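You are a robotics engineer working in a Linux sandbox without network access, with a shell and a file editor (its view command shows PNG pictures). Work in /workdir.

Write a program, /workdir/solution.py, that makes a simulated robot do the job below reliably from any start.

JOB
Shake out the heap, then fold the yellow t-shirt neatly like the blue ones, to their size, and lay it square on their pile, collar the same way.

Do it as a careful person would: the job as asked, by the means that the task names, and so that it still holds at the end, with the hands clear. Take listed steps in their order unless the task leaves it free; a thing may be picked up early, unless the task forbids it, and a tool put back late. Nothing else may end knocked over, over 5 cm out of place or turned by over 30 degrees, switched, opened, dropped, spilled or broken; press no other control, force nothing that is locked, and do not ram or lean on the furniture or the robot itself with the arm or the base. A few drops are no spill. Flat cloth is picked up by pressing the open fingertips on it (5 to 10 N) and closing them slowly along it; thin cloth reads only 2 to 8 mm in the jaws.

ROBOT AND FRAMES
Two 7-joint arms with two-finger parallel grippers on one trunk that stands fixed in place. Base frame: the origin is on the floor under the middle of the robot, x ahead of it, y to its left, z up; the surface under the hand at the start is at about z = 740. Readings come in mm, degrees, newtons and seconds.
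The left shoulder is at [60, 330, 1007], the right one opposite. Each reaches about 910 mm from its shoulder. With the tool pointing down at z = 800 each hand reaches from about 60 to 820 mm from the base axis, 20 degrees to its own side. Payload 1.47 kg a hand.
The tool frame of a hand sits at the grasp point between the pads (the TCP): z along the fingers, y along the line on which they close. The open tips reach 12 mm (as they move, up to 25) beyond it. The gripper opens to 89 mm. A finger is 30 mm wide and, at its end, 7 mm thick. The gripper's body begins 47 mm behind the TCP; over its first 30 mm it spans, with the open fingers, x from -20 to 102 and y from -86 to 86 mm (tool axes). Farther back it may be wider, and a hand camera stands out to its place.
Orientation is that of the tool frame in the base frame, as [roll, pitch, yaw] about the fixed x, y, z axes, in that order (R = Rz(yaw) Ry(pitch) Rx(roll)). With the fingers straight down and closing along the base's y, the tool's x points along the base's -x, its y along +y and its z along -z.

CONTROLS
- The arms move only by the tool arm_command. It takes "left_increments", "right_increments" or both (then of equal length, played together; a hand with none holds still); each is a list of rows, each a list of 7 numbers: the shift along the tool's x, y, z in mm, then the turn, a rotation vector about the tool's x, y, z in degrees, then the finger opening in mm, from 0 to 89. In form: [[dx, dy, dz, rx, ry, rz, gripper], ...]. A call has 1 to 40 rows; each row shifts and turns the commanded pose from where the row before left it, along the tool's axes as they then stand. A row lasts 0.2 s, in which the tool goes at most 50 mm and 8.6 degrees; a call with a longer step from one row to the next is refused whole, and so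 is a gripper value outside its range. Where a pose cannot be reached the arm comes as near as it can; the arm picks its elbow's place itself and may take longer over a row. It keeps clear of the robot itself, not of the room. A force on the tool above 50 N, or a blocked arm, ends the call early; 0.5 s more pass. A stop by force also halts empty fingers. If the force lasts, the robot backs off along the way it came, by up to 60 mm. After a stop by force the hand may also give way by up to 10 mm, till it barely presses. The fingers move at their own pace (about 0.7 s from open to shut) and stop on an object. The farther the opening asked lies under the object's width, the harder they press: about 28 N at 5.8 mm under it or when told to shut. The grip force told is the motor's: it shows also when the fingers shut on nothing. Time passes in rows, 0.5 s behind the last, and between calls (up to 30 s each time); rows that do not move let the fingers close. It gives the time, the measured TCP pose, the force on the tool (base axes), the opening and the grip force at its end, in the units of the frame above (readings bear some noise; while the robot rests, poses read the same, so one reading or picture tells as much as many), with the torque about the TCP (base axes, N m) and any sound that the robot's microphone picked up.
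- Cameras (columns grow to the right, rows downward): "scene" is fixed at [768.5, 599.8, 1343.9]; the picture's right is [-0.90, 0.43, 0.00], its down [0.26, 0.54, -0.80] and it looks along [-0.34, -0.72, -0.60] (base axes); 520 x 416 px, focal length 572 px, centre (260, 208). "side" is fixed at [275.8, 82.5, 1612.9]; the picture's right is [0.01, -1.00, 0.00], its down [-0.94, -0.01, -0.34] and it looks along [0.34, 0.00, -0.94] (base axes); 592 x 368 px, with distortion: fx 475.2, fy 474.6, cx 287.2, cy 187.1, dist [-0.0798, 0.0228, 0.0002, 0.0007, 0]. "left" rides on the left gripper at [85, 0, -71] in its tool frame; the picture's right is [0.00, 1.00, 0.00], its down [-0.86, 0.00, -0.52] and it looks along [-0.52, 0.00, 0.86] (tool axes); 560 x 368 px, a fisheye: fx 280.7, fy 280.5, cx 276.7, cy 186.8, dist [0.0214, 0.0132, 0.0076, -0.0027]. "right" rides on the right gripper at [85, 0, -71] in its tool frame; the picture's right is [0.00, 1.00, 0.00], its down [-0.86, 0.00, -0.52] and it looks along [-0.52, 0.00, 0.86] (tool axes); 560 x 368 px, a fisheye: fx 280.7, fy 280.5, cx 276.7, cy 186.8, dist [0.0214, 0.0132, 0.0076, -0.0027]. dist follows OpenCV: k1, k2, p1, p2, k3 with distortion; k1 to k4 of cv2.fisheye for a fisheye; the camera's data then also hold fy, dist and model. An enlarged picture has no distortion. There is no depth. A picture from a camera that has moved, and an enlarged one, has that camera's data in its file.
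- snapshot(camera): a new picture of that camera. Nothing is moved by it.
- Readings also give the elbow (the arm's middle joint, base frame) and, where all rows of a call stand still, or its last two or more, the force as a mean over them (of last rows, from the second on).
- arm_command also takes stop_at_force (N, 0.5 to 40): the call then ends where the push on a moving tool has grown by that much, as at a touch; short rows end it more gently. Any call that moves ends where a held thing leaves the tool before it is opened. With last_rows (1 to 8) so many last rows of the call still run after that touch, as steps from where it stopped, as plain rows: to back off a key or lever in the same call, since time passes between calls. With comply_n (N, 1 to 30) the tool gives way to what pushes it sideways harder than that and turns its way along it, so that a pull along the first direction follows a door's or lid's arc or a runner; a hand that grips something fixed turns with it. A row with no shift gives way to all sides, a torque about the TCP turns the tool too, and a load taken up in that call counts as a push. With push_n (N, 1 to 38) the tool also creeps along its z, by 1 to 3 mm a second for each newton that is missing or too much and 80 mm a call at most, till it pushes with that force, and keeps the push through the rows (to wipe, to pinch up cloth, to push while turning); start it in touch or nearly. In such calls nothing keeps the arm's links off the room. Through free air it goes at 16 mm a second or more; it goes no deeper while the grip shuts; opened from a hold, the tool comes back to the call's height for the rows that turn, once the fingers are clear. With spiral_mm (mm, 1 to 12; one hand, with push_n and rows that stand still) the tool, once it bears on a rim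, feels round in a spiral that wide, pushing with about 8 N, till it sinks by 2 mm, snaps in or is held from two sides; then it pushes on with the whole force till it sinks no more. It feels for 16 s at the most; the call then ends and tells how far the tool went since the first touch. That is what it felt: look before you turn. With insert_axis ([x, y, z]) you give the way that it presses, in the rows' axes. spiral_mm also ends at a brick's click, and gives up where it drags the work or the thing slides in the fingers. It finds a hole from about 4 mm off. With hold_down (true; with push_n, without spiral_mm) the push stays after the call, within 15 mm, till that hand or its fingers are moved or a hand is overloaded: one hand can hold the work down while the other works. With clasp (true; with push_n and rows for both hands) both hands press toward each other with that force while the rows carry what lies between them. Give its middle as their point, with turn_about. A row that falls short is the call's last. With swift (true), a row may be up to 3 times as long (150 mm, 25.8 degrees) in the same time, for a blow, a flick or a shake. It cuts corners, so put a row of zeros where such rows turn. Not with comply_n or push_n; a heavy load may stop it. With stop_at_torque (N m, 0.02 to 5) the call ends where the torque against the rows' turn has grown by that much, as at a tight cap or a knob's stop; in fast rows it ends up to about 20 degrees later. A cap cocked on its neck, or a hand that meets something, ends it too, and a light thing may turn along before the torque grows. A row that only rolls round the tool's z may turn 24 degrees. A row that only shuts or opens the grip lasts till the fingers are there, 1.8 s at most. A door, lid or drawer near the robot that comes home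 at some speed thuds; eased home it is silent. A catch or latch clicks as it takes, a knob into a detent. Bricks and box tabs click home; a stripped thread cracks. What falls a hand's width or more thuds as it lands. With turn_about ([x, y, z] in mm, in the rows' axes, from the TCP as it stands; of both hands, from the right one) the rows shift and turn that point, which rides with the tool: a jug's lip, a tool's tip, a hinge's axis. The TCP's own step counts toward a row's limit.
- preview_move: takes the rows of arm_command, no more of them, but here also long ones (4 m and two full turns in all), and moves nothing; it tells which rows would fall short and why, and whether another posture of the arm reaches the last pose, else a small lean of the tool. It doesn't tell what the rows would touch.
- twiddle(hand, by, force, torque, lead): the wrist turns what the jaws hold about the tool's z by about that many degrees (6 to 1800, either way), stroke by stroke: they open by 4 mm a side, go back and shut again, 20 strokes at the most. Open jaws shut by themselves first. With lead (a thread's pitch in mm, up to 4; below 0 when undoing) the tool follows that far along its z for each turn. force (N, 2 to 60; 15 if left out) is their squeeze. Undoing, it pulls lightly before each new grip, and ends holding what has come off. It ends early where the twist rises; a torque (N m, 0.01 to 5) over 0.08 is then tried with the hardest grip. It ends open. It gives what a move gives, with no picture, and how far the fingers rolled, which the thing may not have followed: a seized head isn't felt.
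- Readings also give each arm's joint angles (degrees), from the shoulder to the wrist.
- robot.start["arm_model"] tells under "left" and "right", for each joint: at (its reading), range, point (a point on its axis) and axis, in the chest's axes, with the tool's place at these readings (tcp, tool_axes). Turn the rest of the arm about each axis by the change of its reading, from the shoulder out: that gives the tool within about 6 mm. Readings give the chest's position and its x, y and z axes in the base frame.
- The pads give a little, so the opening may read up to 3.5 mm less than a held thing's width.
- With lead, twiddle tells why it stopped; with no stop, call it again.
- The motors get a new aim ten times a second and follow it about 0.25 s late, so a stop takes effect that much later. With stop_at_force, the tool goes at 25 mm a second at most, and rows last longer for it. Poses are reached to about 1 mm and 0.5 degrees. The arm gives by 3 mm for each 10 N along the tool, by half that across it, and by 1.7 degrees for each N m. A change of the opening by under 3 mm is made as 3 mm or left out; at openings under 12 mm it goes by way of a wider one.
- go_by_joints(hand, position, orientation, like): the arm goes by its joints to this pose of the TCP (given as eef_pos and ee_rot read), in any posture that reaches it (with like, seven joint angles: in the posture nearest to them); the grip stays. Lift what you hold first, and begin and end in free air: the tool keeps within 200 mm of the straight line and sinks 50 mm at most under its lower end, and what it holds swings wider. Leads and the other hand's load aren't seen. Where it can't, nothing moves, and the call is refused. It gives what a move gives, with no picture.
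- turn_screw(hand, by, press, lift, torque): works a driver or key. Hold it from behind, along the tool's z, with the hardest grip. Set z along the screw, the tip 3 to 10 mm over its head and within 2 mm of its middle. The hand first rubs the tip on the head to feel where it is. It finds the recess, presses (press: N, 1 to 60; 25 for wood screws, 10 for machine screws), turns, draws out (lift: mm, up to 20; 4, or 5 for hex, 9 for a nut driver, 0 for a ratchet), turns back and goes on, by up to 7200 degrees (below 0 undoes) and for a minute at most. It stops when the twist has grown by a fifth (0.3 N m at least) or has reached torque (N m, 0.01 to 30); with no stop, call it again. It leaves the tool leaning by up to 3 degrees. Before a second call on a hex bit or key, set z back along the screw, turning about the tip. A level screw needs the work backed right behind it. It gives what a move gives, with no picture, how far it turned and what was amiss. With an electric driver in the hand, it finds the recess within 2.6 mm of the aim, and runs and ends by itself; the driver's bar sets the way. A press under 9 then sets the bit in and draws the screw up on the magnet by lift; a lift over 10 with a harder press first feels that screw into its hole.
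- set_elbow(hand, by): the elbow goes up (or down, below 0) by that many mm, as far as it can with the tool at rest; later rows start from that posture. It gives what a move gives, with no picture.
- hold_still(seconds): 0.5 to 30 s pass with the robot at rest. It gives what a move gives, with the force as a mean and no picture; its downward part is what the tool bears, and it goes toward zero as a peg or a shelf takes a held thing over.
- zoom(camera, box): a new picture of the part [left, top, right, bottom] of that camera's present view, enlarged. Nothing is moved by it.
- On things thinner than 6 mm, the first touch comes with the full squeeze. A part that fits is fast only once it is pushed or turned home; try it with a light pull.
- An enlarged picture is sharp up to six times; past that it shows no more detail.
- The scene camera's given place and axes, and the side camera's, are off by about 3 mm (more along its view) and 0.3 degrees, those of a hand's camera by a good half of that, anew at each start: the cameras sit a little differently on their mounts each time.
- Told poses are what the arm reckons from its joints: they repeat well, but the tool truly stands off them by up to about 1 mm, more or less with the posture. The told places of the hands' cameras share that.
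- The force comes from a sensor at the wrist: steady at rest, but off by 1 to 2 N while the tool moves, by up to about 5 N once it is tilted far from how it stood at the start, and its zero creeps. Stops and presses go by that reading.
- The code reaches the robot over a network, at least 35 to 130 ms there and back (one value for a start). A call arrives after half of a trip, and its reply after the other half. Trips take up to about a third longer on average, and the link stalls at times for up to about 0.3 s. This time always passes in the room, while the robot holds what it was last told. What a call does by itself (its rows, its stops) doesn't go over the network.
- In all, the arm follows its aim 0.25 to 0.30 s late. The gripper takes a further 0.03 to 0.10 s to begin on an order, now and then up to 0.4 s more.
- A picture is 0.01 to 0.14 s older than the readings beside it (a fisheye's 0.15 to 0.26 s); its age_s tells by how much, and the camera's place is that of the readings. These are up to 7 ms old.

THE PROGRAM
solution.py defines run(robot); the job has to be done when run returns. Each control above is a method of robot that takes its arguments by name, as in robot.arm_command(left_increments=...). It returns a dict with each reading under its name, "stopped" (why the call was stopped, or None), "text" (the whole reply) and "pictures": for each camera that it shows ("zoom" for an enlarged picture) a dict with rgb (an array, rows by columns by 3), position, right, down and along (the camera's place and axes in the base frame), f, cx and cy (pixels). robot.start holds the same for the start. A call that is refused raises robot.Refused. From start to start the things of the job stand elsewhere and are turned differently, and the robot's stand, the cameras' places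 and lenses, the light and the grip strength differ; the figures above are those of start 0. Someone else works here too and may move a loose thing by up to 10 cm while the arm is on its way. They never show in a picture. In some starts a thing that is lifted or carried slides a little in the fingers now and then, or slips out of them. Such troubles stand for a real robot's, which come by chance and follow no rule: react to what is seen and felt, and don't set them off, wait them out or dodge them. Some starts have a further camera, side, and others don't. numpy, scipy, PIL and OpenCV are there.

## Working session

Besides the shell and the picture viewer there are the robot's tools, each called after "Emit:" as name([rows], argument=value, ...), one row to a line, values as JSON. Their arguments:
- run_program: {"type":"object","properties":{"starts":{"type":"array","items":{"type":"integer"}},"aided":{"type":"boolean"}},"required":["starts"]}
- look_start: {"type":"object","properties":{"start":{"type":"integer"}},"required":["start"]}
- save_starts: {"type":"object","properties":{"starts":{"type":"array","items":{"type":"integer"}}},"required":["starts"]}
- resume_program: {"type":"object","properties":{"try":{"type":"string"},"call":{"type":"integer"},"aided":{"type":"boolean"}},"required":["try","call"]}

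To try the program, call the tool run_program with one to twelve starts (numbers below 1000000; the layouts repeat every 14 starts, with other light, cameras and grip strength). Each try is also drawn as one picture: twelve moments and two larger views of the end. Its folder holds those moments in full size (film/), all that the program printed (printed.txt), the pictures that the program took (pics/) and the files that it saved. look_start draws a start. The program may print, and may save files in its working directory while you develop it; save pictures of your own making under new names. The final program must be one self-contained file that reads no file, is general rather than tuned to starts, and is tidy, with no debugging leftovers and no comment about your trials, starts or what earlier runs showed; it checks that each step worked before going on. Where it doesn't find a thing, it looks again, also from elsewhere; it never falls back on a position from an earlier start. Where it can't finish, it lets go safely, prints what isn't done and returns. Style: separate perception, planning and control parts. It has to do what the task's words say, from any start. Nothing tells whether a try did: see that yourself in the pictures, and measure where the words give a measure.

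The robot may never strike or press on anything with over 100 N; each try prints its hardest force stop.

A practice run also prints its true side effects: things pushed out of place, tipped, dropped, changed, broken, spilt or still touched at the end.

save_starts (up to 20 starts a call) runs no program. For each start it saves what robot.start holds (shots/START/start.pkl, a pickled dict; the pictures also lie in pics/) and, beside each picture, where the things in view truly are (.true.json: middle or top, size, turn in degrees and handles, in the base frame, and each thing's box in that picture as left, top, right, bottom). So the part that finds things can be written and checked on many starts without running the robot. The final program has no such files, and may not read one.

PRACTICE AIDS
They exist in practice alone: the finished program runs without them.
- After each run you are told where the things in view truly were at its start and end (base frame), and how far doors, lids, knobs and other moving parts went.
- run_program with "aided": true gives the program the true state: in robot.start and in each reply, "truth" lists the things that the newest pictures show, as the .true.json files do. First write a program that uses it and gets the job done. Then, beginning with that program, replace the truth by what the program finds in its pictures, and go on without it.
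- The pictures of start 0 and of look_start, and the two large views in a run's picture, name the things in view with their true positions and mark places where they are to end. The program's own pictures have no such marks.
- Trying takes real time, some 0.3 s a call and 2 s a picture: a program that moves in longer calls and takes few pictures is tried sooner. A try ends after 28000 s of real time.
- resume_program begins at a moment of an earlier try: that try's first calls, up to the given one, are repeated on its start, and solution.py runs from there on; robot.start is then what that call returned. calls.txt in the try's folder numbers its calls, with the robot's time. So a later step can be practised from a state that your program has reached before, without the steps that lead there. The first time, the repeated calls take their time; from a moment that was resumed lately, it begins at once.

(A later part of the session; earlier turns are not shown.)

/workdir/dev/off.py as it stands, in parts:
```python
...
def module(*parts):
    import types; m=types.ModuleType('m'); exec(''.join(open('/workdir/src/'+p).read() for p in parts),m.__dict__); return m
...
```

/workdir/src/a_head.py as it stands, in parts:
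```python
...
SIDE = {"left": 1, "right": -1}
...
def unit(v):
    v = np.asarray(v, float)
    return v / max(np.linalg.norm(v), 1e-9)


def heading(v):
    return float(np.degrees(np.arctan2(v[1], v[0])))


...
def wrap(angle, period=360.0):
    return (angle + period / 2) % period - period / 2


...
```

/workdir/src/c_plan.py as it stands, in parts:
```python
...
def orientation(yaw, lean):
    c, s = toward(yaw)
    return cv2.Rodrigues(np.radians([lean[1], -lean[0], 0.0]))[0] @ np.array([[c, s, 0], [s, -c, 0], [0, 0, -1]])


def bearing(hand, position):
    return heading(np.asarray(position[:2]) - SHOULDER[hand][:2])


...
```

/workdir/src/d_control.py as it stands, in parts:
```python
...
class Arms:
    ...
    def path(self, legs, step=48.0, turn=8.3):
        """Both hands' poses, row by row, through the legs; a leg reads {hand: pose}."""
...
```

```bash
cd /workdir && cat > tmp/ikfit.py <<'E'
import sys,json; sys.path.insert(0,'dev')
import numpy as np, kin
from scipy.spatial.transform import Rotation as Rot
import off
S=off.module('a_head.py','c_plan.py')
def pose(h,p,rot,q):
    ax=Rot.from_euler('xyz',rot,degrees=True).as_matrix(); p=np.array(p)
    lean=S.unit(ax[:2,2])*np.degrees(np.arccos(np.clip(-ax[2,2],-1,1)))
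    yaw=S.heading((S.orientation(0,lean)*[1,-1,-1]).T@ax[:,0]); b=S.bearing(h,p)+S.SIDE[h]*q[6]
    return p,b+S.wrap(yaw-b),lean
for run in ('007_start1','007_start10'):
  J=[json.loads(l) for l in open(f'runs/{run}/joints.txt')]
  for a,b in zip(J,J[1:]):
    for h,k in (('left',1),('right',5)):
        if np.abs(np.array(a[k+3])-b[k+3]).max()<35: continue
        A=pose(h,a[k],a[k+1],a[k+3]); B=pose(h,b[k],b[k+1],b[k+3]); q=np.array(a[k+3])
        for s in np.linspace(0,1,25)[1:]:
            p,y,l=(u+s*(v-u) for u,v in zip(A,B)); q,e=kin.ARMS[h].ik(p,S.orientation(y,l),q,25)
        f=lambda v:' '.join(f'{x:4.0f}' for x in v)
        print(f'{b[0]:5.1f}',h[0],f(a[k+3]),'->',f(b[k+3]),' sim',f(q))
E
python tmp/ikfit.py
```

```text
  4.4 l   20    1  -24   80   17   94  -72 ->   13  -11  -19  120   -2   54   -5  sim   14  -11  -20  120   -2   54   -5
  6.6 l   13  -11  -19  120   -2   54   -5 ->   25    3  -14   80   15   89  -58  sim   26    2  -15   80   15   89  -58
  9.9 l   25    3  -14   80   15   89  -58 ->   49   54  -22   42   -2   81   77  sim   48   54  -20   42   -4   81   78
  9.9 r   64    2  -60   81   17   91  -64 ->   62  -15  -56  131    4   44  -53  sim   62  -15  -56  131    4   44  -53
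 17.2 l   51   48  -22   63   -4   67   77 ->   47    6  -23   58    4   98  100  sim   53    7  -30   58    5   98  100
 17.2 r   72   -8  -64  136   14   34  -58 ->   61    6  -45   58    6  102  -70  sim   66    7  -51   58    7  102  -71
 18.5 r   61    6  -45   58    6  102  -70 ->   33   27  -40   22   27  119  -74  sim   37   25  -43   26   26  117  -75
 24.2 l   36   22  -24   30   14  110   97 ->   64  -36  -10  155  -49   49  159  sim   49  -36    3  156  -39   43  152
 24.2 r   33   27  -40   22   27  119  -74 ->   66  -48  -18  161  -53   53   -9  sim   -7  116  -18   -1   71  167   -4
 26.8 l   64  -36  -10  155  -49   49  159 ->  126  -39  -74   78  -32   95  -28  sim  126  -39  -74   78  -32   95  -27
 26.8 r   66  -48  -18  161  -53   53   -9 ->  107  -18  -84   82   -5   89  -49  sim  106  -16  -85   82   -3   88  -50
 30.1 l  126  -39  -74   78  -32   95  -28 ->   74  -44  -52  146  -51   54   43  sim   74  -44  -52  146  -51   54   43
 30.1 r  107  -18  -84   82   -5   89  -49 ->  176  -74  -93   61  -82   67   15  sim  173  -65 -107   62  -67   58   14
 37.2 l   80  -36  -54  145  -50   48   48 ->  106   10  -58  112   -7   48   43  sim  104   10  -56  112   -8   49   43
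 39.0 l  106   10  -58  112   -7   48   43 ->  120  -24  -85   79  -14   89  -38  sim  120  -23  -86   79  -13   89  -39
 39.0 r  152  -82  -81   79  -83   61   11 ->  132  -60  -56   77  -55  110  -19  sim  132  -60  -55   77  -55  110  -19
 42.8 l  120  -24  -85   79  -14   89  -38 ->  106   26  -48  108  -22   28   66  sim  108   27  -49  108  -21   28   66
 49.5 l   98   32  -44  108  -19   20   64 ->  110  -17  -72  138  -96   11  105  sim  164    9 -131  145  -53  -11   75
 49.5 r  139  -89  -79   82  -78   73  -24 ->  175  -74  -89   55  -99  101  -16  sim  173  -70  -96   55  -92   98  -16
 53.0 l  113  -17  -78  138 -110    9  118 ->  129  -43  -71   77  -37   97  -25  sim  129  -44  -71   77  -37   98  -25
 53.0 r  176  -74  -90   54  -99  101  -17 ->  138  -68  -47   77  -65  118  -15  sim  137  -67  -48   77  -64  117  -15
 58.1 l  129  -43  -71   77  -37   97  -25 ->   90  -23  -52  132  -10   61  108  sim   91  -23  -53  132  -10   61  108
 58.1 r  138  -68  -47   77  -65  118  -15 ->  126  -53  -66  128  -48   84  149  sim  126  -53  -66  128  -48   84  149
 66.6 l  100  -11  -64  133    0   50  100 ->   37   57  -46   55   62   75   59  sim   37   57  -44   55   61   74   60
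 66.6 r  130  -53  -77  130  -53   76  150 ->  166  -70 -103   52  -57   80  106  sim  166  -71 -101   52  -59   81  106
 71.0 l   35   55  -44   50   64   68   59 ->   59    4  -50   79   18   90  -60  sim   56    4  -47   79   18   90  -59
 71.0 r  166  -67 -101   50  -59   73  105 ->  131  -59  -57   77  -53  109  -20  sim  130  -58  -57   77  -52  109  -21
 72.5 r  131  -59  -57   77  -53  109  -20 ->   81  -78  -36  113  -49  130   -4  sim   81  -78  -36  113  -49  130   -4
 85.5 l   50   33  -38   57   27   60  -76 ->   36  -23  -40  148  -58   23  -33  sim   43  -25  -46  147  -62   26  -30
 89.1 l   36  -41  -32  149  -51   42  -38 ->   37  -14  -40  120  -10   54    1  sim   40  -15  -42  120  -11   54    2
  4.5 l   31    1  -36   80   17   94  -73 ->   30   -3  -30  112   -2   54    1  sim   32   -3  -31  112   -2   54    1
  6.8 l   30   -3  -30  112   -2   54    1 ->   35    3  -24   79   16   89  -58  sim   37    3  -26   79   16   89  -58
  9.2 l   35    3  -24   79   16   89  -58 ->   54   51  -35   52    7   76   72  sim   53   50  -31   53    4   76   73
  9.2 r   64    3  -60   80   18   91  -64 ->   66   -4  -55  120   -3   62  -43  sim   65   -4  -54  120   -3   62  -43
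 15.5 l   57   47  -35   70    6   63   70 ->   56   12  -42   52   10  106   95  sim   60   13  -47   52   12  106   94
 15.5 r   66   -1  -54  129   -1   52  -43 ->   63    8  -52   58    9  105  -76  sim   65    9  -56   58   10  105  -76
 22.6 l   33   28  -28   22   18  120   95 ->   53  -39   -6  158  -46   44  151  sim    8  116  -20   -1   55  174  155
 22.6 r   36   27  -51   26   32  121  -80 ->   66  -53  -24  162  -58   55  -14  sim   63  -52  -22  162  -56   53  -15
 25.4 l   53  -39   -6  158  -46   44  151 ->  123  -34  -78   79  -25   92  -32  sim  123  -33  -78   79  -24   91  -32
 25.4 r   66  -53  -24  162  -58   55  -14 ->  108  -21  -82   82   -9   89  -46  sim  108  -21  -82   82   -9   89  -46
 28.7 l  123  -34  -78   79  -25   92  -32 ->  159  -48 -124   64  -32   94   37  sim  159  -47 -125   64  -32   94   37
 28.7 r  108  -21  -82   82   -9   89  -46 ->   94   12  -35  107   -2   58   57  sim   97   12  -39  107   -1   58   56
 35.6 l  158  -49 -125   72  -33   85   40 ->  175  -65  -92   51  -75  112   58  sim  173  -59 -104   53  -63  106   56
 39.5 l  175  -65  -92   54  -76  110   60 ->  141  -62  -53   76  -62  113  -13  sim  142  -63  -52   76  -63  114  -13
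 39.5 r   92   -8  -40  137   -1   28   48 ->  112  -28  -79   81  -16   90  -41  sim  111  -26  -80   81  -15   90  -43
 43.8 l  141  -62  -53   76  -62  113  -13 ->  113   16  -53  110   -0   45   44  sim  173  -49  -89  105  -70   78   84
 43.8 r  112  -28  -79   81  -16   90  -41 ->  152  -39 -126   79  -31   78   30  sim  152  -38 -127   79  -30   78   30
 50.5 r  154  -42 -128   84  -34   71   34 ->  175  -66  -90   55  -78  108   54  sim  173  -58 -105   56  -64  101   53
 53.6 l  110   -6  -59  141  -22   10   50 ->  124  -37  -75   79  -29   93  -29  sim  123  -36  -76   79  -27   92  -30
 53.6 r  175  -68  -88   55  -81  109   56 ->  137  -67  -48   76  -65  117  -15  sim  137  -67  -48   77  -65  117  -15
 58.9 l  124  -37  -75   79  -29   93  -29 ->   85  -17  -38  131  -12   63  124  sim   85  -16  -38  131  -11   63  124
 58.9 r  137  -67  -48   76  -65  117  -15 ->  115  -63  -63  134  -46   82  138  sim  115  -63  -63  133  -46   82  138
 67.2 l   86   -6  -42  133   -6   52  117 ->   35   54  -38   53   45   82   73  sim   34   53  -35   53   42   81   74
 67.2 r  120  -62  -74  135  -52   73  138 ->  164  -71 -100   54  -52   83  101  sim  164  -72  -98   54  -54   84  101
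 71.7 l   34   50  -38   51   47   75   72 ->   42    3  -32   80   16   89  -58  sim   43    3  -32   80   16   89  -58
 71.7 r  163  -69  -96   53  -56   76  100 ->  131  -60  -56   77  -54  110  -20  sim  131  -60  -56   77  -54  110  -20
 73.4 r  131  -60  -56   77  -54  110  -20 ->   83  -79  -35  112  -50  132   -3  sim   82  -79  -35  112  -50  132   -3
 75.4 l   42    3  -32   79   16   89  -58 ->   58   19  -34   96   11   68   69  sim   56   18  -32   96   10   68   70
 81.6 l   55   27  -31   96   15   62   67 ->   49   28  -32   55   20   62   70  sim   49   28  -32   55   20   62   70
 88.8 l   49   28  -32   55   20   62   70 ->   57   17  -37  107  -30   59    4  sim   56   16  -36  107  -31   60    4
```

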